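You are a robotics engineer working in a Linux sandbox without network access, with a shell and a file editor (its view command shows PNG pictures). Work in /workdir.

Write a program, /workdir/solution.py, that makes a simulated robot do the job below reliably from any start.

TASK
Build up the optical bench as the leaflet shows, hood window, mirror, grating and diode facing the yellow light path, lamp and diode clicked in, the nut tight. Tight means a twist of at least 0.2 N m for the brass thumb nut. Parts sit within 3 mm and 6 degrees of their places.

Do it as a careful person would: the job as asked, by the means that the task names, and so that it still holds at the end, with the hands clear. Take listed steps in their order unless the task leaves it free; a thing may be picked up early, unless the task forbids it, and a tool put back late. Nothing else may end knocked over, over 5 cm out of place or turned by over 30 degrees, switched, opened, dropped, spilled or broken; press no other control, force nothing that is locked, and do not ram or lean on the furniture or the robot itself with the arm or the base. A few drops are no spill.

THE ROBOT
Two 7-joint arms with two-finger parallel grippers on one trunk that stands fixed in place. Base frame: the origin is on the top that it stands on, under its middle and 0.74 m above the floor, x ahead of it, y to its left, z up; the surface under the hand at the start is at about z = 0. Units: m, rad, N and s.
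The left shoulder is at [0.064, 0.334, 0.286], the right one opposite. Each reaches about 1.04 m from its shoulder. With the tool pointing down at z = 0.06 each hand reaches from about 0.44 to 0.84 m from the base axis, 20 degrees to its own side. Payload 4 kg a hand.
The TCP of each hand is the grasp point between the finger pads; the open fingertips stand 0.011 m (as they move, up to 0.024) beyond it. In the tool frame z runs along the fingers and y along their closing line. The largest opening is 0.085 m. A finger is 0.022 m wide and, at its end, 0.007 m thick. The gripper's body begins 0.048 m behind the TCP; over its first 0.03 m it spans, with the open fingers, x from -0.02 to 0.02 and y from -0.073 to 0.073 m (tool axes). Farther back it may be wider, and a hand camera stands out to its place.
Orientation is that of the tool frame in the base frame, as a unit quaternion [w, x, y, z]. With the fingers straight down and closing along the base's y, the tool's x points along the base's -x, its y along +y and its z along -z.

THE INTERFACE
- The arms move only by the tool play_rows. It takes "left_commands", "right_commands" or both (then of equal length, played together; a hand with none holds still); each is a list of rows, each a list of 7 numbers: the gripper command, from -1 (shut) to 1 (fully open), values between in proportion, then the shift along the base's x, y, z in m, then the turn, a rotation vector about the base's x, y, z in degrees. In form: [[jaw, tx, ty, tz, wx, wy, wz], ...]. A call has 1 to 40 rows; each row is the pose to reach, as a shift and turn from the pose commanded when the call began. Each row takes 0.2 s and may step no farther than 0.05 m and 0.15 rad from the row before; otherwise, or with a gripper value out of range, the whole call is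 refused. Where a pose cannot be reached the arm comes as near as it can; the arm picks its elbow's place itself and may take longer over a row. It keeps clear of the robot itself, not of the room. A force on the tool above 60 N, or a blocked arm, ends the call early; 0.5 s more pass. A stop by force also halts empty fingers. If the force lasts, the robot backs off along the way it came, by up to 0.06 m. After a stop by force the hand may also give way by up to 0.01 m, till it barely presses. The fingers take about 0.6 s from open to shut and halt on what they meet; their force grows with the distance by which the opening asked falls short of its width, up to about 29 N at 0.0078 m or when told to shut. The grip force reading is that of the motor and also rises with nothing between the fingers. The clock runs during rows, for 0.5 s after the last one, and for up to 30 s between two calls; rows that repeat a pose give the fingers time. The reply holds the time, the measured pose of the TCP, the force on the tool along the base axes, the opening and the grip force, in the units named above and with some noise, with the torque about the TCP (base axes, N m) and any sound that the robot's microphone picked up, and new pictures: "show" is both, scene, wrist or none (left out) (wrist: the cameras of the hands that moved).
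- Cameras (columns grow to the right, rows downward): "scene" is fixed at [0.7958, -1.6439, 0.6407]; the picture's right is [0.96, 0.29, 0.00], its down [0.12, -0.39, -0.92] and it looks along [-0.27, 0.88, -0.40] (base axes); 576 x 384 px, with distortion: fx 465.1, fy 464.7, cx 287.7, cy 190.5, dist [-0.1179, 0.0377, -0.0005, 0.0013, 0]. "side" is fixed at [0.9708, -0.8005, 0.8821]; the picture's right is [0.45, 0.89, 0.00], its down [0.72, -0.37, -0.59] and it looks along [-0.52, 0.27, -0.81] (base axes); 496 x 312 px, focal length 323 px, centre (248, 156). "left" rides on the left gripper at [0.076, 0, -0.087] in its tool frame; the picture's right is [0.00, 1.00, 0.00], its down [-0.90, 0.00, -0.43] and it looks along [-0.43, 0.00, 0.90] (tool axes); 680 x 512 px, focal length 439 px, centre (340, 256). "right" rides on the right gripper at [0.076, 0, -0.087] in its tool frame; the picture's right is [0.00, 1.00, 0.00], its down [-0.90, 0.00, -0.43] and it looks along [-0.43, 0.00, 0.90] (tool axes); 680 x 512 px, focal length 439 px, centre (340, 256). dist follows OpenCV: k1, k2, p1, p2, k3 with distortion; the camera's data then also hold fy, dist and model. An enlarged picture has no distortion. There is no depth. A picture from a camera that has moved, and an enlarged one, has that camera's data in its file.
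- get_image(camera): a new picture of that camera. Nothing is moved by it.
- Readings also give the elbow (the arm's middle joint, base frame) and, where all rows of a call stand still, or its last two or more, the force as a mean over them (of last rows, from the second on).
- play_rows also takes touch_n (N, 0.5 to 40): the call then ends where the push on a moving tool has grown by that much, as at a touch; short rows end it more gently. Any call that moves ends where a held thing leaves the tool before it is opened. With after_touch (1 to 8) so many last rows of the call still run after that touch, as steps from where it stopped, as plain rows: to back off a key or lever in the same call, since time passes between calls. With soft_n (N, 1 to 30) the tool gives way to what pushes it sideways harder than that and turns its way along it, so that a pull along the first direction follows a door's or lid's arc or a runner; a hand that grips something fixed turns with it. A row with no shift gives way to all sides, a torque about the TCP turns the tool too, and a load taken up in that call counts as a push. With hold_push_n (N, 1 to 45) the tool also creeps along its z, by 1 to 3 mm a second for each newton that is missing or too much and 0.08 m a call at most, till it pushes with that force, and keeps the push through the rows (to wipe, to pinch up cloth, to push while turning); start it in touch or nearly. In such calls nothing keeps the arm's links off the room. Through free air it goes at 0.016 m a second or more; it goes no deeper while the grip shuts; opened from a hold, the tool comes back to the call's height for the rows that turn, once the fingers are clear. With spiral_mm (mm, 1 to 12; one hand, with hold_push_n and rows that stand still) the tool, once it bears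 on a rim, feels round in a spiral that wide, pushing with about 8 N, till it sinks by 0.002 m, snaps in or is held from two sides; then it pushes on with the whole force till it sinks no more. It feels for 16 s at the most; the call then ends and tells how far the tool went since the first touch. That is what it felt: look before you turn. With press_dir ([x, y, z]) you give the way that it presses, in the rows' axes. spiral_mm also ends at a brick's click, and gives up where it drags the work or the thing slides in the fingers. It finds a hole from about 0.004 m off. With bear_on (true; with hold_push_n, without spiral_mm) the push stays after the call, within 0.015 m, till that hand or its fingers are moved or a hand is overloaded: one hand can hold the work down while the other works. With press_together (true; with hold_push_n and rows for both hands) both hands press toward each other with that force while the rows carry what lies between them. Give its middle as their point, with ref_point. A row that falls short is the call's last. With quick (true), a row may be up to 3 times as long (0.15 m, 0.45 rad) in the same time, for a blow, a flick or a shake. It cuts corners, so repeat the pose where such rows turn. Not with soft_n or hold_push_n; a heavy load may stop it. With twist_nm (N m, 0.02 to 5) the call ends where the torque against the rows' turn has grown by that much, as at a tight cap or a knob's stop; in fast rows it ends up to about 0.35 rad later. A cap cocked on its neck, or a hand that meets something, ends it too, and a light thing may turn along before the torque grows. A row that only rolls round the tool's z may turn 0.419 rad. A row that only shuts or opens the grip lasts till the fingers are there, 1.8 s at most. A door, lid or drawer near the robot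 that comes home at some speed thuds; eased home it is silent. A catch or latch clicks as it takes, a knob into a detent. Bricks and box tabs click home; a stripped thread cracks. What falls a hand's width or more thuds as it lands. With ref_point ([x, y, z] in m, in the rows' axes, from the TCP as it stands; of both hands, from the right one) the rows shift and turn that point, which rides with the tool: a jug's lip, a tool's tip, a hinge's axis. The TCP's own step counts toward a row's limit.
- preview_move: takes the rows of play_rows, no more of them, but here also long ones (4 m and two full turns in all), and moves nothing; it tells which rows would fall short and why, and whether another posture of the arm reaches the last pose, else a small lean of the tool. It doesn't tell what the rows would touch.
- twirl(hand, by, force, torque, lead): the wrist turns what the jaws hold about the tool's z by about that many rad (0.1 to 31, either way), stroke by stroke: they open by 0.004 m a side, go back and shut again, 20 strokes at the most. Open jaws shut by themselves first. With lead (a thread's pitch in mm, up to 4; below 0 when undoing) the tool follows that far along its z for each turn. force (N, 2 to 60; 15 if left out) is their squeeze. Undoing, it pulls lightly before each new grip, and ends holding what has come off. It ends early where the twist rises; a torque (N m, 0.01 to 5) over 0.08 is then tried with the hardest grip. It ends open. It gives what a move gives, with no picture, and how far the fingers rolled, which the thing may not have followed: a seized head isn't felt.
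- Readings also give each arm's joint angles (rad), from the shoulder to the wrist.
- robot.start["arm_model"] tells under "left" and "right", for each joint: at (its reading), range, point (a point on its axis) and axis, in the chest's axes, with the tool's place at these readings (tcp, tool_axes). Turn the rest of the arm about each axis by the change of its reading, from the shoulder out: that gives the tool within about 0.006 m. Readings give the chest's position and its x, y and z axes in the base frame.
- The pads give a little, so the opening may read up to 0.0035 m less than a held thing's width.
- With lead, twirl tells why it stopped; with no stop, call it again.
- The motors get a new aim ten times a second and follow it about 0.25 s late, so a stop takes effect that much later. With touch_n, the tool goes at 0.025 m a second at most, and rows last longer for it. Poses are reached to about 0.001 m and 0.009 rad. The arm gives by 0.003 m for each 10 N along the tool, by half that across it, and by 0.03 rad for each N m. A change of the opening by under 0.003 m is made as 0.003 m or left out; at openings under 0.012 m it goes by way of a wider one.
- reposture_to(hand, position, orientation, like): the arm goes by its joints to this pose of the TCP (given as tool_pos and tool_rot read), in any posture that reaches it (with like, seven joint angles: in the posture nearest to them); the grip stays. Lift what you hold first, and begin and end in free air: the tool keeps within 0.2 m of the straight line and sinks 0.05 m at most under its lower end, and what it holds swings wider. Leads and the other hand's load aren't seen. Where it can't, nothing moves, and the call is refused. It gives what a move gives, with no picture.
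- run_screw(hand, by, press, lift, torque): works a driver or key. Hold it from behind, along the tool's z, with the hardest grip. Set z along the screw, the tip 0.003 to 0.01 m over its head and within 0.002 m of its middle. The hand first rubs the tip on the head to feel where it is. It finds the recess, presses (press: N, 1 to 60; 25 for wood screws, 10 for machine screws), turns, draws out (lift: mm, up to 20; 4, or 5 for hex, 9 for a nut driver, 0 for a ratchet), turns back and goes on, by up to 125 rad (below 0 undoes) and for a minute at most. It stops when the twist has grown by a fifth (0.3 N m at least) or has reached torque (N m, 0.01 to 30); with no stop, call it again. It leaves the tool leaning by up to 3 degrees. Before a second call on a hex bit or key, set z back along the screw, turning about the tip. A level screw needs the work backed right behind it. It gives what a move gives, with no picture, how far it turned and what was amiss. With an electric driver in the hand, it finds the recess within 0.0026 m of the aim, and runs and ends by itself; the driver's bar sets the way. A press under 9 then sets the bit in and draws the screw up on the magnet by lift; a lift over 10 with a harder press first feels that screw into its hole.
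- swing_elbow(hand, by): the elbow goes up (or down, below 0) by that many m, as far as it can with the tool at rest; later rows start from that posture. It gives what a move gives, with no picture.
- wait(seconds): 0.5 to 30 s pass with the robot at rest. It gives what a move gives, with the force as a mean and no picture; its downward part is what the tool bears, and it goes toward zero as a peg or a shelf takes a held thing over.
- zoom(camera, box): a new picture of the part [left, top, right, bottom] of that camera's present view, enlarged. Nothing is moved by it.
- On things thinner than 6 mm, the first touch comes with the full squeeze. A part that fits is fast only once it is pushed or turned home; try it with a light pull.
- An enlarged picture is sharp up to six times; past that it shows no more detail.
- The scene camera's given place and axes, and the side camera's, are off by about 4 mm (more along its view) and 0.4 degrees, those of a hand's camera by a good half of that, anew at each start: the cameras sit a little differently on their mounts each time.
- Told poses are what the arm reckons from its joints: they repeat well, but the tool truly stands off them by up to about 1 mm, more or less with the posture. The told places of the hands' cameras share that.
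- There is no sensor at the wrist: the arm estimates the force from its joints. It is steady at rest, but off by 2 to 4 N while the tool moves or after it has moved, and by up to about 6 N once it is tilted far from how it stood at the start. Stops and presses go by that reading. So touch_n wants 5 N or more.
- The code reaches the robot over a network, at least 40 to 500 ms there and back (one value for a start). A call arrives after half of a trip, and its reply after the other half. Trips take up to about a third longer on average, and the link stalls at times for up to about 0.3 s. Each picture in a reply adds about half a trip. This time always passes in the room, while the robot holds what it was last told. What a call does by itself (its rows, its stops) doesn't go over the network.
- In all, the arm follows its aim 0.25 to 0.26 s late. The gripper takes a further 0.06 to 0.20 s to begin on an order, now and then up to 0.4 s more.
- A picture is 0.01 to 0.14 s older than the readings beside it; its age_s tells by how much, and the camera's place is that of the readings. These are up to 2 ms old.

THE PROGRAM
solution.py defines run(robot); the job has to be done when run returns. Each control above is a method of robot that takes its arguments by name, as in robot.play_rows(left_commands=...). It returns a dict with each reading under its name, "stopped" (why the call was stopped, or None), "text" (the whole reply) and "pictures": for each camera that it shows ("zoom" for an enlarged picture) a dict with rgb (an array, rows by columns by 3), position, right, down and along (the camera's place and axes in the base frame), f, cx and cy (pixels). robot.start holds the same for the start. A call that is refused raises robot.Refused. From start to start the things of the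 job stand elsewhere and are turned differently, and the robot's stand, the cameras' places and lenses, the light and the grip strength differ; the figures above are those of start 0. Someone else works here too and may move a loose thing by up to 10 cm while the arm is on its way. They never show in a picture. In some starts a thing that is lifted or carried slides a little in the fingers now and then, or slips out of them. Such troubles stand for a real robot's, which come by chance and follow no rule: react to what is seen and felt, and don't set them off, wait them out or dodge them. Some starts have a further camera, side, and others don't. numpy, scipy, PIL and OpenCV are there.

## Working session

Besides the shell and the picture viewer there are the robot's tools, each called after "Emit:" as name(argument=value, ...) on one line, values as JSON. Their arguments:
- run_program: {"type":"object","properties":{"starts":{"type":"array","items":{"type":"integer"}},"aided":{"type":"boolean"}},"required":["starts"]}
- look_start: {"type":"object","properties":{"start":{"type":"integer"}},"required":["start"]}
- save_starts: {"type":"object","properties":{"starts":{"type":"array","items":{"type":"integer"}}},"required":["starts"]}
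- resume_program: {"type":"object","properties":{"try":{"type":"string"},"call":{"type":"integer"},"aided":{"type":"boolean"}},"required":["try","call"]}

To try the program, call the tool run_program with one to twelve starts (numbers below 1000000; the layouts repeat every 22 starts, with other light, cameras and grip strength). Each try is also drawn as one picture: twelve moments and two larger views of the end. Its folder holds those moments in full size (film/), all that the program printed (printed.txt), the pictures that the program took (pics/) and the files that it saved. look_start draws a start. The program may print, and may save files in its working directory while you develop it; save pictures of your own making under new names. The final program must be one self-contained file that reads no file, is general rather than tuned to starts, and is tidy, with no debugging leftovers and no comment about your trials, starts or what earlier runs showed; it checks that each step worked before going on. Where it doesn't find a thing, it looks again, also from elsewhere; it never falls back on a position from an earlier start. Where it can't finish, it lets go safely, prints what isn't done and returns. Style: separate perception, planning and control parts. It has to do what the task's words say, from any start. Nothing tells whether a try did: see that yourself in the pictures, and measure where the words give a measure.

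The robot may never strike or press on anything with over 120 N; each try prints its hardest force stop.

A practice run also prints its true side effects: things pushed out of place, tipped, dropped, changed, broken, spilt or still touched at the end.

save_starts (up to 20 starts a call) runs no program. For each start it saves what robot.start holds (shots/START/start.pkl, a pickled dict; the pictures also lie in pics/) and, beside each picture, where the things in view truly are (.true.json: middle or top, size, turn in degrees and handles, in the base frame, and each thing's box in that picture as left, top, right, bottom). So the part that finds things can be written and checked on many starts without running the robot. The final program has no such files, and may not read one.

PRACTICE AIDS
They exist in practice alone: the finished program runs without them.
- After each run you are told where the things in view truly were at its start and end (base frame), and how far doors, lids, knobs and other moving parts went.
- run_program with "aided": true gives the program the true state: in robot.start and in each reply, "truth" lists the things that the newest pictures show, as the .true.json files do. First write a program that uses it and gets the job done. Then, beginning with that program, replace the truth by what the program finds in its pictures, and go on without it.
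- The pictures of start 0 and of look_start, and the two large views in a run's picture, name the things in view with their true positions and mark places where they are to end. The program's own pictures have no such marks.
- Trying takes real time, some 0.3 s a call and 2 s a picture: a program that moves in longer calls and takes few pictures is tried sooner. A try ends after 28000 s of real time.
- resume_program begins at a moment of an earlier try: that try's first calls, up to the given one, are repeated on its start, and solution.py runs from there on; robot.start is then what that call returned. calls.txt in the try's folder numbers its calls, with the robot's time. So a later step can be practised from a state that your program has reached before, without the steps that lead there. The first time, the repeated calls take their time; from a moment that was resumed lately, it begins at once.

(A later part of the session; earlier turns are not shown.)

```bash
cd /workdir; cat dev/src/42_grasp.py dev/src/44_plan.py
```

```text
DOWN = np.diag([-1.0, 1.0, -1.0])
SPARE, HOVER, LIFT = 9 * MM, 70 * MM, 45 * MM
STEEPEST = np.radians(77)


def tilt_of(T):
    """How far tools lean from pointing straight down."""
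    return np.arccos(np.clip(-T[..., 2, 2], -1, 1))


def drawn_back(T, distance):
    """The tool poses drawn back along their fingers."""
    return shifted(T, -np.asarray(distance)[..., None] * rot(T)[..., 2])


def hand_balls(T, openings):
    """Balls that cover the hand at the tool poses and openings: centres, and radii with a margin."""
    sizes, index = np.unique(np.broadcast_to(np.round(np.minimum(openings, Hand.WIDEST) / MM), T.shape[:-2]), return_inverse=True)
    hands = [hand_at(size) for size in sizes] or [hand_at(0)]
    centres = np.array([hand.centres for hand in hands])[index.reshape(T.shape[:-2])]
    return carry(T, centres), hands[0].radii + np.where(hands[0].radii < 6 * MM, 0.5 * MM, 2 * MM)


def mass_centre(shape):
    cells = grid(*[np.arange(a + MM, b, 1.9 * MM) for a, b in zip(shape.corners.min(0), shape.corners.max(0))])
    return cells[shape.distance(cells) < 0].mean(0)


def pad_contacts(shape, R, tips):
    """Where pads with the axes R and their tips at these places (x, z) close on a shape.

    Gives the places of the two faces along y, the middle of the contact and how poor the hold is.
    """
    local, facing = shape.points @ R, shape.normals @ R[:, 1]
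    flat = local[:, ::2]
    beyond = np.maximum(np.abs(flat[:, 0] - tips[:, :1]) - Hand.PAD_HALF, flat[:, 1] - tips[:, 1:])
    delicate = np.isin(shape.colours, [COLOURS.index(name) for name in ("glass", "rainbow", "copper")])
    faces, middles, poor = [], [], 0
    for side in (1, -1):
        face = np.where(beyond < 2 * MM, side * local[:, 1], -1).max(1)
        touch = shape.areas * ((beyond < -1.2 * MM) & (tips[:, 1:] - flat[:, 1] < Hand.PAD_LENGTH - 3 * MM)
                               & (side * facing > 0.95) & (side * local[:, 1] > face[:, None] - 0.4 * MM))
        area = touch.sum(1) + 1e-12
        middle = touch @ flat / area[:, None]
        spread = np.sqrt(np.maximum(touch @ dot(flat, flat) / area - dot(middle, middle), 1e-9))
        poor = poor + np.where((area > 8 * MM * MM) & (spread > 1.3 * MM),
                               1.3 * MM / spread + 9 * MM * MM / area + 2.5 * (touch @ delicate > 0), np.inf)
        faces.append(side * face)
        middles.append(middle)
    return faces, np.mean(middles, 0), np.where(np.linalg.norm(middles[0] - middles[1], axis=1) < 3.5 * MM, poor, np.inf)


def lean_cost(T, weight):
    tilt = tilt_of(T)
    return np.where(tilt < STEEPEST, weight * (tilt / np.radians(45)) ** 2 + 6 * np.maximum(tilt - 1.05, 0), np.inf)


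def gap_cost(gaps, least):
    return np.where(gaps > least, np.clip(1 - gaps / (3 * MM), 0, None) ** 2, np.inf)


def table_gaps(T, openings):
    centres, radii = hand_balls(T, openings)
    return (centres[..., 2] - radii).min(-1)


def bare_costs(T, widths, least):
    """The cost of gripping at the tool poses over a bare table."""
    return lean_cost(T, 0.6) + gap_cost(table_gaps(T, widths), least)


class Grasps:
    """The ways to hold a part.

    T:      the tool's poses in the part's frame
    width:  the widths between the pads
    cost:   how poor the holds are
    bare:   for each of the part's rests, what it costs to have the hand there
    """

    def __init__(self, part):
        centre, found = mass_centre(part.shape), []
        for shape, axis, step in part.holds:
            angles = [0] if part.is_round and axis[2] else np.arange(0, 360, 15 if part is HOOD else 7.5)
            ways = spin(np.multiply.outer(np.radians(angles), axis)) @ (X if abs(axis[2]) > 0.01 else Z)
            found += [self._from_way(part, shape, centre, np.column_stack([cross(axis, way), axis, way]), step) for way in ways]
        T, width, cost, bare = map(np.concatenate, zip(*filter(None, found)))
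        good = cost < cost.min() + 6
        self.T, self.width, self.cost, self.bare = T[good], width[good], cost[good], bare[good].T

    @staticmethod
    def _from_way(part, shape, centre, R, step):
        """The best grasps on a shape within a part, with the tool's axes R."""
        across = np.linspace(-1, 1, 2 * round(6 / step) + 1) * (14 * MM if part is HOOD else 10 * MM)
        extent = shape.corners @ R[:, 2]
        depths = np.arange(extent.min() + 4 * MM, min(extent.min() + 0.044, extent.max() + 0.012), step * MM)
        tips = grid((centre if shape is part.shape else shape.middle) @ R[:, 0] + across, depths)
        (right, left), middle, poor = pad_contacts(shape, R, tips)
        cost = poor + np.linalg.norm(middle - (centre @ R)[::2], axis=1) / 0.06 + np.abs(middle[:, 0] - tips[:, 0]) / 0.05
        k = np.argsort(cost)[:np.isfinite(cost).sum()].repeat(2)
        if not len(k):
            return None
        width, is_flipped = right[k] - left[k], np.arange(len(k)) % 2
        places = np.column_stack([tips[k, 0], (right[k] + left[k]) / 2, tips[k, 1] - [hand_for(w).tip for w in width]])
        T = pose(R * np.array([[1, 1, 1], [-1, -1, 1]])[is_flipped, None], places @ R.T)
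        bare = bare_costs(part.rests[:, None] @ T, width, 0.8 * MM).T
        hands = [hand_balls(T, width + spare) for spare in (4 * MM, SPARE)]
        free = np.flatnonzero(np.all([(part.shape.field.at(centres) > radii).all(1) for centres, radii in hands], 0))
        kinds = np.column_stack([np.round(tips[k] / (5 * MM)), is_flipped, np.isfinite(bare), bare < 1.2])
        keep = free[np.unique(kinds[free], axis=0, return_index=True)[1]]
        return T[keep], width[keep], cost[k[keep]] + 0.4 * (width[keep] < 8 * MM), bare[keep]


def is_firm(part, widths):
    """Whether grips of these widths bear a push; the diode turns in a grip round its eye."""
    return (np.abs(widths - 14 * MM) > 2 * MM) | (part is not DIODE)


@functools.lru_cache(2)
def grasps_of(part):
    return Grasps(part)


Pick = collections.namedtuple("Pick", "tool grip width spare cost")


def level_spin(part, T):
    """A round part's pose, turned about its axis so that its y is level."""
    if part.is_round and abs(T[2, 2]) < 0.999:
        return T @ pose(about(2, np.arctan2(-T[2, 1], -T[2, 0])))
    return T


def cheapest(costs, exact, batch=96, most=4000):
    """The index and value of the least sum of costs and exact(indices), which is never below zero."""
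    order, best = np.argsort(costs)[:min(np.isfinite(costs).sum(), most)], (None, np.inf)
    for start in range(0, len(order), batch):
        index = order[start:start + batch]
        if costs[index[0]] >= best[1] - 0.05:
            break
        sums = costs[index] + exact(index)
        if sums.min() < best[1]:
            best = index[sums.argmin()], sums.min()
    return best


def shortest_way(costs, exact):
    """The cheapest chain of nodes from 0 to 1.  An edge's cost grows by exact(i, j) once it is looked at."""
    is_known = np.eye(len(costs), dtype=bool)
    while True:
        totals, before = dijkstra(costs, indices=0, return_predecessors=True)
        if np.isinf(totals[1]):
            return None
        chain = [1]
        while chain[0]:
            chain.insert(0, before[chain[0]])
        unknown = [edge for edge in zip(chain, chain[1:]) if not is_known[edge]]
        if not unknown:
            return chain
        i, j = unknown[-1]
        is_known[i, j] = is_known[j, i] = True
        costs[i, j] = costs[j, i] = costs[i, j] + exact(i, j)


class Planner:
    """Chooses grasps, places, views and routes for the working arm."""

    REGRASP = 3.0
    # Extra cost, spare opening in mm, least gap in mm, and turns that the closing fingers may give the part.
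    MARGINS = ((0, 9, 0.5, [0]), (2, 5.5, -0.3, [0]), (3, 14, 0.3, [-0.2, 0.2]), (5, 18, 0, [-0.4, 0.4]), (7, 5, -2.5, [0]))

    def __init__(self, scene, limb, idle_balls):
        self.scene, self.limb, self.rng = scene, limb, np.random.default_rng(0)
        heights = np.arange(0, 0.9, 0.05)
        uprights = np.vstack([grid([x], [y], heights[heights < top]) for x, y, top in ((0, 0, 0.9), (0.06, 0.33, 0.3), (0.06, -0.33, 0.3))])
        self.fixed = np.vstack([idle_balls[0], uprights]), np.append(idle_balls[1], np.full(len(uprights), 0.068))

    # ---- clearance and reach

    def _gaps(self, centres, radii, but=None):
        """The least gap of each group of balls to the things on the table and to the rest of the robot."""
        large = radii > 15 * MM
        bulk = centres[..., large, :]
        squares = dot(bulk, bulk)[..., None] - 2 * bulk @ self.fixed[0].T + dot(self.fixed[0], self.fixed[0])
        gaps = np.sqrt(np.maximum(squares, 0)) - self.fixed[1] - radii[large, None]
        return np.minimum(self.scene.gaps(centres, radii, but).min(-1), gaps.min((-1, -2), initial=1))

    def hand_gaps(self, T, openings, but=None):
        return self._gaps(*hand_balls(T, openings), but)

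    def part_gaps(self, part, T):
        return self._gaps(carry(T, part.shape.points[part.shape.order[:40]]), np.full(40, 3 * MM), part)

    def arm_gaps(self, q):
        centres, radii = self.limb.balls(q)
        return self._gaps(centres[..., 3:, :], radii[3:])

    def best_posture(self, T):
        """The best postures for the tool poses, and how awkward they are."""
        q = self.limb.postures(T)
        costs = self.limb.strain(q) + 0.8 * Limb.SWIVELS ** 2
        best = np.take_along_axis(q, costs.argmin(-1)[..., None, None], -2)[..., 0, :]
        return best, costs.min(-1) + 0.1 * np.isinf(costs).sum(-1)

    def reach_cost(self, T):
        q, costs = self.best_posture(T)
        return costs + gap_cost(self.arm_gaps(q) / 8, 0.5 * MM)

    def work_cost(self, part, T, widths, rise, least, spare=SPARE):
        """The cost of working at the tool poses: the open hand comes or goes along its fingers, the full one upright."""
        costs, widths = np.zeros(len(T)), np.broadcast_to(widths, len(T))
        for back, up, wider in ((0, 0, spare), (0, 0, 0), (HOVER, 0, spare), (0, rise, 0),
                                (0.012, 0, spare), (0.03, 0, spare), (0, 0.012, 0), (0, 0.03, 0)):
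            k = np.flatnonzero(np.isfinite(costs))
            gaps = self.hand_gaps(shifted(drawn_back(T[k], back), up * Z), widths[k] + wider, part)
            costs[k] = np.maximum(costs[k], gap_cost(gaps, least))
        for there in (T, drawn_back(T, HOVER), shifted(T, rise * Z)):
            k = np.flatnonzero(np.isfinite(costs))
            costs[k] += self.reach_cost(there[k]) / 2
        return costs

    # ---- grasps and places

    def seat_costs(self, part, grips, widths, least):
        """The cost of seating the part with each of the grips, and the part's pose for it."""
        twins = part.twins[::1 if len(grips) == 1 or not part.is_round else 2]
        seats = self.scene.bench @ part.seat @ twins
        T = seats[:, None] @ grips
        costs = lean_cost(T, 1.0)
        k = np.isfinite(costs)
        costs[k] += self.work_cost(part, T[k], np.broadcast_to(widths, costs.shape)[k], part.entry + 0.02, least)
        return costs.min(0), seats[costs.argmin(0)]

    def prospects(self, part, aside):
        """For each grasp of a part, the cost of all that follows it; for each rest, the best grasp and all its cost."""
        grasps = grasps_of(part)
        seat, tilts = np.full(len(grasps.T), np.inf), np.round(np.degrees(tilt_of(grasps.T)) / 7.5)
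        for tilt in range(11):
            tried = set()
            for usable in (np.ones(len(seat), bool), *np.isfinite(grasps.bare)):
                index = np.flatnonzero(usable & (tilts == tilt))
                tried.update(index[np.argsort(grasps.cost[index])[:14 if part.is_round else 70]])
            index = np.array(sorted(tried), int)
            if len(index):
                seat[index] = self.seat_costs(part, grasps.T[index], grasps.width[index], 0.5 * MM)[0]
        onward = seat
        for _ in range(4):
            totals = grasps.bare + grasps.cost + onward + self.REGRASP
            onward = np.minimum(seat, (grasps.bare + totals.min(1)[:, None]).min(0))
        if part in self.scene.unsure:
            totals[1:] = np.inf
        return (grasps.bare + totals.min(1)[:, None]).min(0) if aside else onward, totals

    def choose_grasp(self, part, onward, tool, failures):
        """The best way to pick up a part from the tool's present pose; the margins shrink till there is one.

        Grasps near the tool poses at which others have failed count as worse.
        """
        grasps, lying = grasps_of(part), level_spin(part, self.scene.poses[part])
        best = None
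        for extra, spare, least, skews in self.MARGINS:
            if best and best.cost < (grasps.cost + onward).min() + extra + 3:
                break
            frames = (turned(lying, np.multiply.outer(skews, Z), carry(lying, part.shape.middle[None])[0])[:, None] @ part.twins).reshape(-1, 4, 4)
            which, index = np.nonzero(np.isfinite(onward) & (frames[:, 2, :3] @ grasps.T[:, :3, 2].T < -np.cos(STEEPEST))
                                      & (np.abs(frames[:, 2, :3] @ grasps.T[:, :3, 1].T) < 0.6))
            T = frames[which] @ grasps.T[index]
            away = angle_between(rot(T), rot(tool)) + 8 * np.linalg.norm(pos(T) - HOVER * rot(T)[..., 2] - pos(tool), axis=1)
            costs = extra + (grasps.cost + onward)[index] + lean_cost(T, 0.6) + 2 * T[:, 2, 1] ** 2 + 0.06 * away + 0.5 * (away > 0.25)
            costs += sum(2.0 * (apart(T, failure) < 0.04) for failure in failures)
            k, cost = cheapest(costs, lambda k: self.work_cost(part, T[k], grasps.width[index[k]], LIFT, least * MM, spare * MM), most=20000)
            if k is not None and (best is None or cost < best.cost):
                best = Pick(T[k], grasps.T[index[k]], grasps.width[index[k]], spare * MM, cost)
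        return best

    def choose_place(self, part, grip, width, totals, tool, aside):
        """Where to put a held part: its pose there and whether that is its seat.  None if there is no such place."""
        seat_cost, seat = (a[0] for a in self.seat_costs(part, grip[None], width, -MM))
        if aside:
            seat_cost = np.inf
        bare = bare_costs(part.rests[:, None] @ part.twins @ grip, width, -0.5 * MM)
        costs = bare.min(1) + totals.min(1)
        for k in np.argsort(costs):
            if costs[k] >= seat_cost:
                break
            rest = part.rests[k] @ part.twins[bare[k].argmin()]
            spot = self._regrasp_spot(part, rest @ grip, width, part.rests[k], totals[k], tool)
            if spot is not None:
                return spot @ rest, False
        return (seat, True) if np.isfinite(seat_cost) else None

    def free_spots(self, part, hand, tool):
        """Frames on the table, of all turns, at which a part has room; and their costs, given the tool's pose in them."""
        scene, steps = self.scene, np.arange(-0.4, 0.4, 0.02)
        spots = grid(steps, steps, [0.0]) + pos(scene.bench) * (1, 1, 0)
        room = np.min([scene.gaps(spots + h * Z, 0.0, part, table=False) for h in (6 * MM, 20 * MM)], 0) - part.shape.reach
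        edge = scene.relief.under(spots, scene.relief.table)
        costs = (np.where((room > 0) & (edge > 0.06) & scene.relief.under(spots, scene.relief.on_table), 0, np.inf)
                 + 30 * np.maximum(0.025 - room, 0) + 12 * np.maximum(0.13 - edge, 0)
                 + 1.2 * np.linalg.norm(spots - pos(tool), axis=1) + 0.8 * np.linalg.norm(spots - pos(scene.bench), axis=1))
        places = pose(about(2, np.arange(16) * np.pi / 8), spots[:, None]).reshape(-1, 4, 4)
        return places, costs.repeat(16) + 0.06 * angle_between(rot(places) @ rot(hand), rot(tool))

    def _regrasp_spot(self, part, hand, width, rest, totals, tool):
        """A free spot where a part can be set down in one of its rests and taken up anew."""
        grasps, (places, costs) = grasps_of(part), self.free_spots(part, hand, tool)
        order = np.argsort(totals)[:np.isfinite(totals).sum()]
        again = rest @ grasps.T[order]
        kinds = np.sort(np.unique(np.round(rot(again)[:, 2, ::2] * 5), axis=0, return_index=True)[1])[:5]

        def both_ways(k):
            down, up = self.work_cost(part, places[k] @ hand, width, LIFT, -0.6 * MM), np.full(len(k), self.REGRASP + 2)
            for kind in kinds:
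                extra = totals[order[kind]] - totals[order[0]]
                i = np.flatnonzero(np.isfinite(down) & (up > extra + 0.5))
                up[i] = np.minimum(up[i], extra + self.work_cost(part, places[k[i]] @ again[kind], grasps.width[order[kind]], LIFT, 0.0))
            return down + up

        best, _ = cheapest(costs, both_ways)
        return None if best is None else places[best]

    def drop_off(self, part, grip, width, tool):
        """A tool pose, leaning as the present one does, at which a held part touches a free spot; None if none is."""
        hand = shifted(tool, -carry(tool @ inverse(grip), part.shape.middle[None])[0] * (1, 1, 0)
                       - lowest(part.shape, tool @ inverse(grip)) * Z)
        hand = shifted(hand, max(3 * MM - table_gaps(hand, width + SPARE), 0) * Z)
        places, costs = self.free_spots(part, hand, tool)
        best, _ = cheapest(costs, lambda k: self.work_cost(part, places[k] @ hand, width, LIFT, 0.0))
        return None if best is None else places[best] @ hand

    def over_nut(self, tool):
        """The best upright tool pose for turning the nut on its stud; None if there is none."""
        place = pos(self.scene.bench @ NUT.seat) + (self.scene.misfit(NUT)[0][2] + 4 * MM + hand_for(NUT_WIDTH).tip) * Z
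        T = pose(about(2, np.arange(24) * np.pi / 12) @ DOWN, place)
        costs = self.work_cost(NUT, T, NUT_WIDTH, LIFT, -MM) + 0.3 * angle_between(rot(T), rot(tool))
        return T[costs.argmin()] if np.isfinite(costs.min()) else None

    # ---- routes

    def arrival(self, q, goal, then):
        """The best posture at a tool pose from which the arm can go on to further poses; None if there is none."""
        rows = np.concatenate([[goal] * 3, *(blend(a, b, np.arange(1, 4) / 3) for a, b in zip([goal, *then], then))])
        postures, misses = (a[2:] for a in self.limb.track(self.limb.postures(goal), rows))
        room = self.limb.room(postures).min(0)
        costs = (8 * np.maximum(0.29 - room, 0) ** 2 + 0.8 * Limb.SWIVELS ** 2 + 0.1 * np.abs(postures[0] - q).max(-1)
                 + gap_cost(self.arm_gaps(postures).min(0) / 8, 0))
        costs[(misses.max(0) > 2 * MM) | (room < -0.04)] = np.inf
        return postures[0, costs.argmin()] if np.isfinite(costs.min()) else None

    def route(self, q, last, opening, load=None):
        """Postures between which the joints can go straight from q to the last one; None if no way is clear.

        A load is a part and the tool's pose in its frame.  It is kept low and over the table.
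        """
        limb, relief = self.limb, self.scene.relief

        def gaps_at(postures):
            T = limb.tool(postures)
            gaps = np.minimum(self.hand_gaps(T, opening), self.arm_gaps(postures) + 4 * MM)
            return np.minimum(gaps, self.part_gaps(load[0], T @ inverse(load[1]))) if load else gaps

        ends, bases = np.array([q, last]), np.array([q, last, (q + last) / 2])
        raised = shifted(limb.tool(bases), np.multiply.outer([[0.03], [0.07], [0.13], [0.2], [0.3]], Z))
        vias = limb.track(bases, raised)[0].reshape(-1, 7)
        vias = np.concatenate([vias, vias.repeat(3, 0) + self.rng.normal(0, 0.3, (3 * len(vias), 7))])
        nodes = np.concatenate([ends, vias[(limb.room(vias) > -0.04) & (gaps_at(vias) > 0.01)][:36]])
        end_gaps, end_tools = gaps_at(ends), limb.tool(ends)

        def risk(i, j):
            postures = limb.between(nodes[i], nodes[j])
            T, gaps = limb.tool(postures), gaps_at(postures)
            if (gaps < np.minimum((end_gaps - 1.5 * MM + 0.1 * apart(T[:, None], end_tools)).min(1), 0.01)).any():
                return np.inf
            fall = 0.6 * T[:, 2, 3] + 0.3 * (relief.under(pos(T), relief.table) < 0.05) if load else 0
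            return (0.35 * np.clip(1 - gaps / 0.035, 0, None) ** 2 + 0.15 * (table_gaps(T, opening) < 0.06) + fall).sum()

        chain = shortest_way(1.2 + 3 * np.abs(nodes[:, None] - nodes).max(-1), risk)
        return chain and [stop for i, j in zip(chain, chain[1:]) for stop in self._stops(nodes[i], nodes[j])]

    def _stops(self, a, b):
        """Cuts the way between two postures in pieces on which the tool strays little from a straight line."""
        path = pos(self.limb.tool(np.linspace(a, b, 15)))
        stray = np.linalg.norm(path - np.linspace(path[0], path[-1], 15), axis=1).max()
        if stray < 0.13 and path[:, 2].min() > path[[0, -1], 2].min() - 0.03:
            return [b]
        return self._stops(a, (a + b) / 2) + self._stops((a + b) / 2, b)


class Lookout:
    """Chooses poses for the open hand, one after the other, from which its camera shows a round area from new sides."""

    def __init__(self, planner, sample_view, centre, span, heights, rng, facing=None):
        count, camera = 3000, sample_view.camera
        offsets = grid(*[np.linspace(-span, span, 23 if span > 0.2 else 7)] * 2, [0.0])
        offsets = offsets[np.linalg.norm(offsets, axis=1) <= span]
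        self.spots, self.weights = centre + offsets, 1.0 + 3 * (np.linalg.norm(offsets, axis=1) < 0.25 * span)
        lean, yaw, side = rng.uniform(-np.pi, np.pi, (3, count))
        places = heading(side) * max(0.8 * span, 0.8 * heights[1]) * np.sqrt(rng.random((count, 1)))
        T = pose(spin(heading(lean) * rng.uniform(0, 0.75, (count, 1))) @ about(2, yaw) @ DOWN,
                 centre * (1, 1, 0) + places + rng.uniform(*heights, (count, 1)) * Z)
        T = T[camera.pixels(T, self.spots[::len(offsets) // 30 + 1])[1].mean(1) > 0.1]
        T = T[planner.best_posture(T)[1] < 0.9][:700]
        self.T = T[planner.hand_gaps(T, Hand.WIDEST) > 0.012]
        self.postures, self.costs = planner.best_posture(self.T)[0], np.minimum(planner.reach_cost(self.T), 2.5)
        uv, inside = camera.pixels(self.T, self.spots)
        column, row = np.moveaxis(np.clip(uv, 0, camera.size - 1).astype(int), -1, 0)
        ways = pos(self.T @ camera.mount)[:, None] - self.spots
        self.ways = unit(ways).astype(np.float32)
        self.worth = (inside & sample_view.past_hand[row, column]) * np.minimum(1, (heights[0] + 0.22) / np.linalg.norm(ways, axis=-1)) ** 3
        if facing is not None:
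            self.worth *= np.clip(self.ways @ facing, 0, 0.6)

    def next(self, q):
        """The next pose for the arm at a posture; None if none shows anything."""
        gains = self.worth @ self.weights * (1 - 0.4 * self.costs) * (1 - 0.1 * np.abs(self.postures - q).max(-1))
        if gains.max(initial=0) <= 0:
            return None
        best = gains.argmax()
        seen = self.worth[best] > 0
        self.weights[seen] *= 0.65
        self.worth[:, seen] *= np.minimum(1, ((self.ways[:, seen] - self.ways[best, seen]) ** 2).sum(-1) / 0.3)
        return self.T[best]

    def note(self, view):
        """Loses interest in the spots at which a view shows bare ground."""
        uv, _, shown = view.shows(self.spots)
        self.weights[shown & (sample(blurred(view.has("table", "floor"), 45), uv) > 0.9)] *= 0.4
```

```bash
cd /workdir; cat dev/src/34_search.py dev/src/32_bench.py dev/src/40_limb.py
```

```text
def find_caddies(views, centre):
    """The caddies that the views show near a place, as (shape, pose)."""
    cell, steps = 4 * MM, np.arange(-0.6, 0.6, 4 * MM)
    cells = grid(centre[0] + steps, centre[1] + steps, [8 * MM])
    votes, seen = np.zeros((2, len(steps), len(steps)))
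    for view in views:
        tone, shown = overhead(view, np.float32(view.has("tan")) - view.has("table"), cells, votes.shape)
        votes, seen = votes + tone * shown, seen + np.abs(tone) * shown
    places = best_rectangles(votes / (seen + 0.5), (0.17, 0.13), cell, 3)
    found = []
    for i, j, yaw in places:
        place = np.array([centre[0] + steps[i], centre[1] + steps[j], 0])
        share, shape, T = max((fit_flat(shape, [(place, yaw)], best_views(views, place, 0.1)) for shape in CADDIES),
                              key=lambda result: result[0])
        if share > 0.3:
            found.append((shape, T))
    return found


def best_views(views, place, reach, count=4):
    """Sharp views from different sides that show the place, with some bare ground round it."""
    ring = place + reach * np.vstack([heading(np.arange(24) * np.pi / 12) * r for r in (0.7, 1.1, 1.5)])
    worth = np.zeros(len(views))
    for k, view in enumerate(views):
        uv, depth, shown = view.shows(np.vstack([place, ring]))
        bare = np.isin(view.labels_at(uv[shown]), [LABELS.index(name) for name in GROUND])
        if shown[0]:
            worth[k] = min(bare.mean() + 0.02, 0.4) * np.sqrt(shown.mean() * min(view.f / depth[0], 2500))
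    ways, chosen = unit([pos(view.T) - place for view in views]), []
    floor = 0.12 * worth.max(initial=0)
    while len(chosen) < count and worth.max(initial=0) > floor:
        chosen.append(worth.argmax())
        worth *= np.minimum(1, 0.3 + 1.5 * np.linalg.norm(ways - ways[chosen[-1]], axis=1))
        worth[chosen[-1]] = 0
    return [views[k] for k in chosen]


def likely_places(labels, views, centre, span, known):
    """Places near a centre where the views agree on a small unknown thing with these labels, the likeliest first."""
    steps = np.arange(-span, span, 6 * MM)
    cells = grid(centre[0] + steps, centre[1] + steps, np.array([8, 16, 24, 34, 46, 64]) * MM)
    votes, seen = np.zeros((2, len(cells)))
    for view in views:
        uv, scale = view.project(cells)[0], MM * view.f / view.project(centre)[1]
        explained = view.explained(known)
        openness = np.clip(2.5 * blurred(explained, 90 * scale) - 0.5, 0, 1) * view.past_hand
        votes += sample(openness * blurred(view.has(*labels) * (1 - explained) - 0.4 * view.has(*GROUND), 14 * scale), uv)
        seen += sample(np.maximum(openness, np.float32(0.3) * view.past_hand), uv)
    score = ndimage.gaussian_filter(np.maximum(votes / (seen + 1), 0).reshape(len(steps), len(steps), -1), 0.8)
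    peaks = np.flatnonzero((score == ndimage.maximum_filter(score, (5, 5, 9))) & (score > 0.05))
    return cells[peaks[np.argsort(-score.ravel()[peaks])]]


def colour_match(shape, T, views, others=(), samples=None):
    """How well the views' labels go with the shape at each pose; 1 if they all do.

    With a number of samples it is a quick guess, which takes no account of what is hidden.
    """
    pick = shape.order[:samples or 500]
    points, normals, areas = shape.points[pick], shape.normals[pick], shape.areas[pick]
    world, total = carry(T, points), np.zeros(len(T))
    for view in views:
        way = unit(carry(inverse(T), pos(view.T)[None]) - shape.middle)[:, 0]
        facing = way @ normals.T
        owner, index = np.nonzero(facing > 0)
        if samples:
            uv, shown = view.project(world[owner, index])[0], True
        else:
            uv, _, shown = view.shows(world[owner, index], others)
            shown[shown] = ~shape.hides(points[index[shown]], way[owner[shown]])
        colours = shape.colours[pick][index]
        reflected = 2 * facing[owner, index] * (rot(T)[:, 2] @ normals.T)[owner, index] - dot(rot(T)[:, 2], way)[owner]
        colours[(colours == COLOURS.index("metal")) & (reflected < 0)] = COLOURS.index("mirroring")
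        agreement = AGREEMENT[colours, view.labels_at(uv)]
        total += np.bincount(owner, shown * agreement * areas[index] * facing[owner, index], len(T))
    return total / (len(views) * areas.sum() / 4)


def merit(shape, T, views, others=(), slack=0.8 * MM):
    """How well the views bear out the shape at each pose, by its edges and by its colours."""
    found, due = edge_support(shape, T, views, slack, others)
    usual = 0.4 * len(views) * shape.length @ shape.weight
    return 1.5 * (found - 0.15 * due) / (0.5 * due + 0.5 * usual) + 0.5 * colour_match(shape, T, views, others)


def lowest(shape, T):
    return (rot(T)[..., 2, :] @ shape.corners.T).min(-1) + T[..., 2, 3]


def distinct(part, T, count, angle):
    """The first few of the poses that differ from each other by more than an angle or a few millimetres."""
    centres, kept = carry(T, part.shape.middle[None])[:, 0], []
    for k in range(len(T)):
        turns = angle_between(rot(T[kept])[:, None], rot(T[k] @ part.twins)).min(1)
        if not ((turns < angle) & (np.linalg.norm(centres[kept] - centres[k], axis=1) < angle * 0.02)).any():
            kept.append(k)
            if len(kept) == count:
                break
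    return T[kept]


FLIPS = pose(Rotation.create_group("O").as_matrix())


def turned_over(part, T):
    """The poses that a part could be mistaken for: quarter turns about its own middle or axis."""
    spins = pose(about(2, np.arange(12) * np.pi / 6)) if part is HOOD else FLIPS[:0]
    middle = part.shape.middle * (Z if part is HOOD else 1)
    turns = np.concatenate([FLIPS, spins, spins @ pose(about(0, np.pi))])
    return T @ pose(t=middle) @ turns @ pose(t=-middle)


def laid_flat(shape, T):
    """The poses turned so that their most upright axis is upright, standing on the table and on a caddy."""
    up = rot(T)[np.arange(len(T)), :, np.abs(rot(T)[:, 2]).argmax(1)]
    up = up * np.sign(up[:, 2:])
    T = turned(T, unit(cross(up, Z)) * np.arccos(np.minimum(up[:, 2:], 1)), carry(T, shape.middle[None])[:, 0])
    return np.concatenate([shifted(T, (level - lowest(shape, T))[:, None] * Z) for level in (0, 8 * MM)])


def is_flat(shape, T):
    """Whether poses are such as laid_flat gives."""
    return (np.abs(rot(T)[..., 2, :]).max(-1) > 1 - 1e-9) & (np.abs(np.abs(lowest(shape, T) - 4 * MM) - 4 * MM) < 1e-6)


def jittered(shape, T, size, rng):
    """The poses moved at random by about so much."""
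    centres = carry(T, shape.middle[None])[:, 0]
    return shifted(turned(T, rng.normal(0, 0.6 * size / shape.reach, centres.shape), centres), rng.normal(0, 0.7 * size, centres.shape))


def refine(part, T, views, others=(), slacks=(2.5, 1.5, 1)):
    """Fits the poses to the views; returns them and their merits, the best first.  Lying flat counts a little."""
    shape, slacks = part.shape, np.array(slacks) * MM
    T = fit(shape, T, views, slacks, others)
    flat = laid_flat(shape, T)
    flat = flat[np.abs(carry(flat, shape.corners) - np.tile(carry(T, shape.corners), (2, 1, 1))).max((1, 2)) < 6 * MM]
    if len(flat):
        T = np.concatenate([fit(shape, distinct(part, flat, 12, 0.1), views, slacks[1:], others, freedom=FLAT), T])
    worth = merit(shape, T, views, others, slacks[-1]) + 0.04 * is_flat(shape, T) - 40 * np.maximum(-lowest(shape, T) - 1.5 * MM, 0)
    order = np.argsort(-worth)
    return T[order], worth[order]


def guesses(part, place, views, level):
    """Poses near a place, on ground of about this level, whose colours go with the views, found by random climbing."""
    shape, rng, count = part.shape, np.random.default_rng(1), 120 if part.is_round else 500
    R = Rotation.random(count, rng).as_matrix()
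    R[::2] = about(2, rng.uniform(0, 2 * np.pi, count // 2)) @ rot(FLIPS[rng.integers(24, size=count // 2)])
    T = pose(R, place + rng.normal(0, 8 * MM, (count, 3)) - R @ shape.middle)
    T = shifted(T, (level + rng.uniform(0, 10 * MM, count) - lowest(shape, T))[:, None] * Z)
    worth = np.full(count, -np.inf)
    for size in np.geomspace(8 * MM, 1.5 * MM, 15):
        trial = jittered(shape, T, size, rng)
        low = lowest(shape, trial)
        gain = colour_match(shape, trial, views, samples=110) - 25 * (np.maximum(-low, 0) + np.maximum(low - level - 0.012, 0))
        T[gain > worth], worth = trial[gain > worth], np.maximum(gain, worth)
    return distinct(part, T[np.argsort(-worth)], 14 if part.is_round else 36, 0.35)


def search(part, T, views, others):
    """The poses of a part that the views bear out best, and their merits, starting from rough poses."""
    shape, rng = part.shape, np.random.default_rng(2)
    T, worth = refine(part, fit(shape, T, views, np.array([4, 3]) * MM, stride=2), views)
    if worth[0] < 0.45 * part.enough:
        return T, worth
    T, _ = refine(part, distinct(part, np.concatenate([T[:3], turned_over(part, T[0])]), 50, 0.15), views)
    T = distinct(part, T, 4, 0.15)
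    T, _ = refine(part, np.concatenate([T, jittered(shape, T[[0, 0, 1 % len(T)] * 7], 4 * MM, rng)]), views)
    return refine(part, distinct(part, T, 5, 0.15), views, others, (1.5, 1, 0.8))


def overflow(part, T, views, known):
    """The share of a thin band round the part's outline that has its labels too, and is no known thing."""
    shares = []
    for view in views:
        scale = MM * view.f / view.project(pos(T))[1]
        away = cv2.distanceTransform(np.uint8(1 - view.outline([(part.shape, T)])), cv2.DIST_L2, 3) / scale
        band = (away > 3) & (away < 8) & view.past_hand
        shares.append((view.has(*part.labels) & (view.explained(known) == 0))[band].sum() / (band.sum() + 1))
    return np.median(shares)


def overhead(view, image, cells, shape):
    """An image as seen from straight above on a grid of points, and where the view shows them."""
    uv, _ = view.project(cells)
    shown = sample(view.past_hand.astype(np.uint8), uv) > 0
    return sample(image, uv).reshape(shape + image.shape[2:]), shown.reshape(shape)


def best_rectangles(evidence, size, cell, count):
    """The likeliest places (x, y in cells, yaw) of a rectangle in a map that is 1 on it and -1 off it."""
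    reach = int((np.hypot(*size) / 2 + 0.02) / cell)
    offsets = grid(*[np.arange(-reach, reach + 1) * cell] * 2)
    yaws, scores = np.radians(np.arange(0, 180, 4)), []
    for yaw in yaws:
        outside = (np.abs(offsets @ about(2, yaw)[:2, :2]) - np.array(size) / 2).max(1).reshape(2 * reach + 1, -1)
        template = np.where(outside < 0, np.where(outside > -0.016, 1, 0.4), -1.0 * (outside < 0.016))
        scores.append(cv2.filter2D(evidence.astype(np.float32), -1, template / np.abs(template).sum(),
                                   borderType=cv2.BORDER_CONSTANT))
    score, turn = np.max(scores, 0), np.argmax(scores, 0)
    peaks = np.argwhere(score == ndimage.maximum_filter(score, reach))
    peaks = peaks[np.argsort(-score[tuple(peaks.T)])[:count]]
    return [(i, j, yaws[turn[i, j]]) for i, j in peaks if score[i, j] > 0.3]


FLAT = np.eye(6)[:, [0, 1, 5]]


def fit_flat(shape, places, views):
    """Fits a plate at places (middle, yaw), either way round: the share of its edges that is seen, it, its pose."""
    T = np.array([pose(about(2, yaw + flip), middle * (1, 1, 0)) for middle, yaw in places for flip in (0, np.pi)])
    T = fit(shape, T, views, np.array([5, 4, 3, 2, 1.5, 1]) * MM, freedom=FLAT)
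    found, due = edge_support(shape, T, views, 1.2 * MM)
    share = found / (due + 0.3 * shape.length @ shape.weight)
    return share.max(), shape, T[share.argmax()]


def find_bench(view):
    """The bench's pose if the view shows it: a dark grey plate with the right edges."""
    cell, eye, along = 4 * MM, pos(view.T), view.T[:3, 2]
    middle = eye - along * eye[2] / min(along[2], -0.5)
    steps = np.arange(-0.6, 0.6, cell)
    cells = grid(middle[0] + steps, middle[1] + steps, [PLATE * MM])
    rgb, shown = overhead(view, cv2.medianBlur(view.rgb, 5), cells, (len(steps),) * 2)
    logs = np.log(rgb + 4.0)
    is_plate = (np.ptp(logs, axis=-1) < 0.2) & (rgb.max(-1) < 0.68 * np.percentile(view.rgb.max(-1), 80))
    places = best_rectangles(np.where(is_plate, 1, -1) * shown, (0.23, 0.136), cell, 3)
    if not places:
        return 0.0, None
    return fit_flat(BENCH, [(cells[i * len(steps) + j], yaw) for i, j, yaw in places], [view])[::2]


def calibrate(camera, views, bench, slacks):
    """Finds the bench's pose together with the way that the camera really sits on the tool."""
    prior = np.diag(1 / np.array([1, 1, 1 * MM, 1] + [3 * MM] * 3 + [0.01] * 3) ** 2)
    for slack in slacks:
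        state = np.concatenate([[0, 0, bench[2, 3], 0], pos(camera.error), spin_of(rot(camera.error))])
        H, pull = prior.copy(), -prior @ state
        for view in views:
            trace, eye = Trace(BENCH, bench[None], view, slack), view.T
            J = np.hstack([trace.push, cross(trace.points - pos(bench), trace.push)[:, 2:],
                           -trace.push @ rot(eye), -cross(trace.points - pos(eye), trace.push) @ rot(eye)])
            weighted = 0.2 * trace.trust()[:, None] * J
            H, pull = H + weighted.T @ J, pull + weighted.T @ trace.offset
        step = np.linalg.solve(H, pull)
        bench = shifted(turned(bench, step[3] * Z, pos(bench)), step[:3])
        camera.error = camera.error @ pose(spin(step[7:]), step[4:7])
    for view in views:
        vars(view).pop("past_hand", None)
    return bench


# ======================================================================================
# Planning
# ======================================================================================

class Limb:
    """The geometry of one arm; the left one is the mirror image of the right one."""

    LOW = np.array([-3.054, -2.199, -3.054, 0.035, -3.054, -2.042, -3.054])
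    HIGH = np.array([3.054, 2.199, 3.054, 2.53, 3.054, 2.042, 3.054])
    AXES = ((2, 1), (1, 1), (2, -1), (1, 1), (2, -1), (1, 1), (2, -1))
    LINKS = np.array([[0.06, -0.33, 0.2858], [0, -0.0054, 0], [0, -0.0064, 0.2104], [0, 0.0064, 0.2104],
                      [0, 0.0064, 0.2084], [0, 0.0002, 0.1059], [0, 0.0002, 0.1675]])
    UPPER, FORE, FLANGE, WRIST = 0.4208, 0.3143, 0.142, 0.3095
    LEVERS = np.array([0.7, 0.7, 0.5, 0.55, 0.25, 0.3, 0.2])
    SWIVELS = np.radians([-54, -36, -18, 0, 18, 36, 54])

    def __init__(self, side):
        self.mirror = np.array([1.0, 1.0 if side == "right" else -1.0, 1.0])
        self.shoulder = self.LINKS[0] * self.mirror

    def chain(self, q):
        """The joints' places and axes, and the tool's pose."""
        R, place = np.eye(3), np.zeros(np.shape(q)[:-1] + (3,))
        places, axes = [], []
        for k, (link, (axis, sign)) in enumerate(zip(self.LINKS, self.AXES)):
            place = place + R @ link
            R = R @ about(axis, sign * q[..., k])
            places.append(place * self.mirror)
            axes.append(sign * R[..., axis] * self.mirror * self.mirror[1])
        tool = pose(R * (-1, -1, 1) * np.outer(self.mirror, self.mirror), (place + self.FLANGE * R[..., 2]) * self.mirror)
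        return np.stack(places, -2), np.stack(axes, -2), tool

    def tool(self, q):
        return self.chain(q)[2]

    def balls(self, q):
        """Balls that cover the upper arm and the forearm: centres, radii."""
        places = self.chain(q)[0]
        shoulder, elbow, wrist = places[..., 0:1, :], places[..., 3:4, :], places[..., 5:6, :]
        upper, fore = np.linspace(0, 1, 7)[:, None], np.linspace(0, 1, 6)[1:, None]
        return (np.concatenate([shoulder + upper * (elbow - shoulder), elbow + fore * (wrist - elbow)], -2),
                np.array([0.07] + [0.06] * 5 + [0.07] + [0.052] * 5))

    def links(self, q):
        """The column, the upper arm and the forearm, as a shape that hides things."""
        shoulder, elbow, wrist = self.chain(q)[0][[0, 3, 5]]
        shape = Shape()
        for a, b in ((shoulder * (1, 1, 0), shoulder + 0.04 * Z), (shoulder, elbow), (elbow, wrist)):
            shape.solids.append(Solid(frame(*(a + b) / 2 / MM, unit(b - a)), (0.056, 0.056, np.linalg.norm(b - a) / 2), True))
        return shape

    def postures(self, T):
        """Joint angles that nearly reach the tool poses, for several places of the elbow."""
        R = rot(T) * np.outer(self.mirror, self.mirror)
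        wrist = pos(T) * self.mirror - self.WRIST * R[..., 2] - self.LINKS[0]
        span, way = np.linalg.norm(wrist, axis=-1), unit(wrist)
        bend = np.arccos(np.clip((span ** 2 - self.UPPER ** 2 - self.FORE ** 2) / (2 * self.UPPER * self.FORE), -1, 1))
        ahead = (self.UPPER ** 2 - self.FORE ** 2 + span ** 2) / (2 * span)
        aside = unit(cross(Z, way))
        out = (np.cos(self.SWIVELS)[:, None] * cross(way, aside)[..., None, :]
               + np.sin(self.SWIVELS)[:, None] * aside[..., None, :])
        elbow = (ahead[..., None] * way)[..., None, :] + np.sqrt(np.maximum(self.UPPER ** 2 - ahead ** 2, 0))[..., None, None] * out
        upper, fore = unit(elbow), wrist[..., None, :] - elbow
        q1, q2 = np.arctan2(upper[..., 1], upper[..., 0]), np.arccos(np.clip(upper[..., 2], -1, 1))
        base = about(2, q1) @ about(1, q2)
        fore = np.einsum("...ji,...j->...i", base, fore)
        q3, q4 = -np.arctan2(fore[..., 1], fore[..., 0]), np.broadcast_to(bend[..., None], q1.shape)
        W = transposed(base @ about(2, -q3) @ about(1, q4)) @ (R * (-1, -1, 1))[..., None, :, :]
        back = np.cos(q3) < 0
        q1, q2, q3 = q1 - back * np.pi * np.sign(q1), np.where(back, -q2, q2), q3 - back * np.pi * np.sign(q3)
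        return np.stack([q1, q2, q3, q4, -np.arctan2(W[..., 1, 2], W[..., 0, 2]), np.arccos(np.clip(W[..., 2, 2], -1, 1)),
                         -np.arctan2(W[..., 2, 1], -W[..., 2, 0])], -1)

    def room(self, q):
        """How far postures keep off the joints' limits and off singular postures, beyond a margin."""
        room = np.minimum(q - self.LOW, self.HIGH - q) - (0.1, 0.1, 0.15, 0.03, 0.15, 0.05, 0.1)
        return np.minimum(room.min(-1), np.minimum(q[..., 3] - 0.3, q[..., 5] - 0.15))

    def strain(self, q):
        """How awkward postures are."""
        room = self.room(q)
        return np.where(room > 0.04, 8 * np.maximum(0.29 - room, 0) ** 2, np.inf)

    def between(self, a, b):
        """Postures on the joints' straight way, at which the hand lies no more than 2 cm apart."""
        return np.linspace(a, b, int(np.abs(b - a) @ self.LEVERS / 0.02) + 3)

    def track(self, q, T):
        """The postures with which the arm would follow rows of tool poses (rows along the first axis), and its misses."""
        path, misses = [], []
        for goal in T:
            for _ in range(3):
                places, axes, tool = self.chain(q)
                J = np.concatenate([cross(axes, pos(tool)[..., None, :] - places), 0.3 * axes], -1)
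                miss = np.concatenate([pos(goal) - pos(tool), 0.15 * cross(transposed(rot(tool)), transposed(rot(goal))).sum(-2)], -1)
                step = (J @ np.linalg.solve(transposed(J) @ J + 2e-4 * np.eye(6), miss[..., None]))[..., 0]
                q = np.clip(q + np.clip(step, -0.3, 0.3), self.LOW + 0.03, self.HIGH - 0.03)
            path.append(q)
            misses.append(np.linalg.norm(miss, axis=-1))
        return np.array(path), np.array(misses)
```

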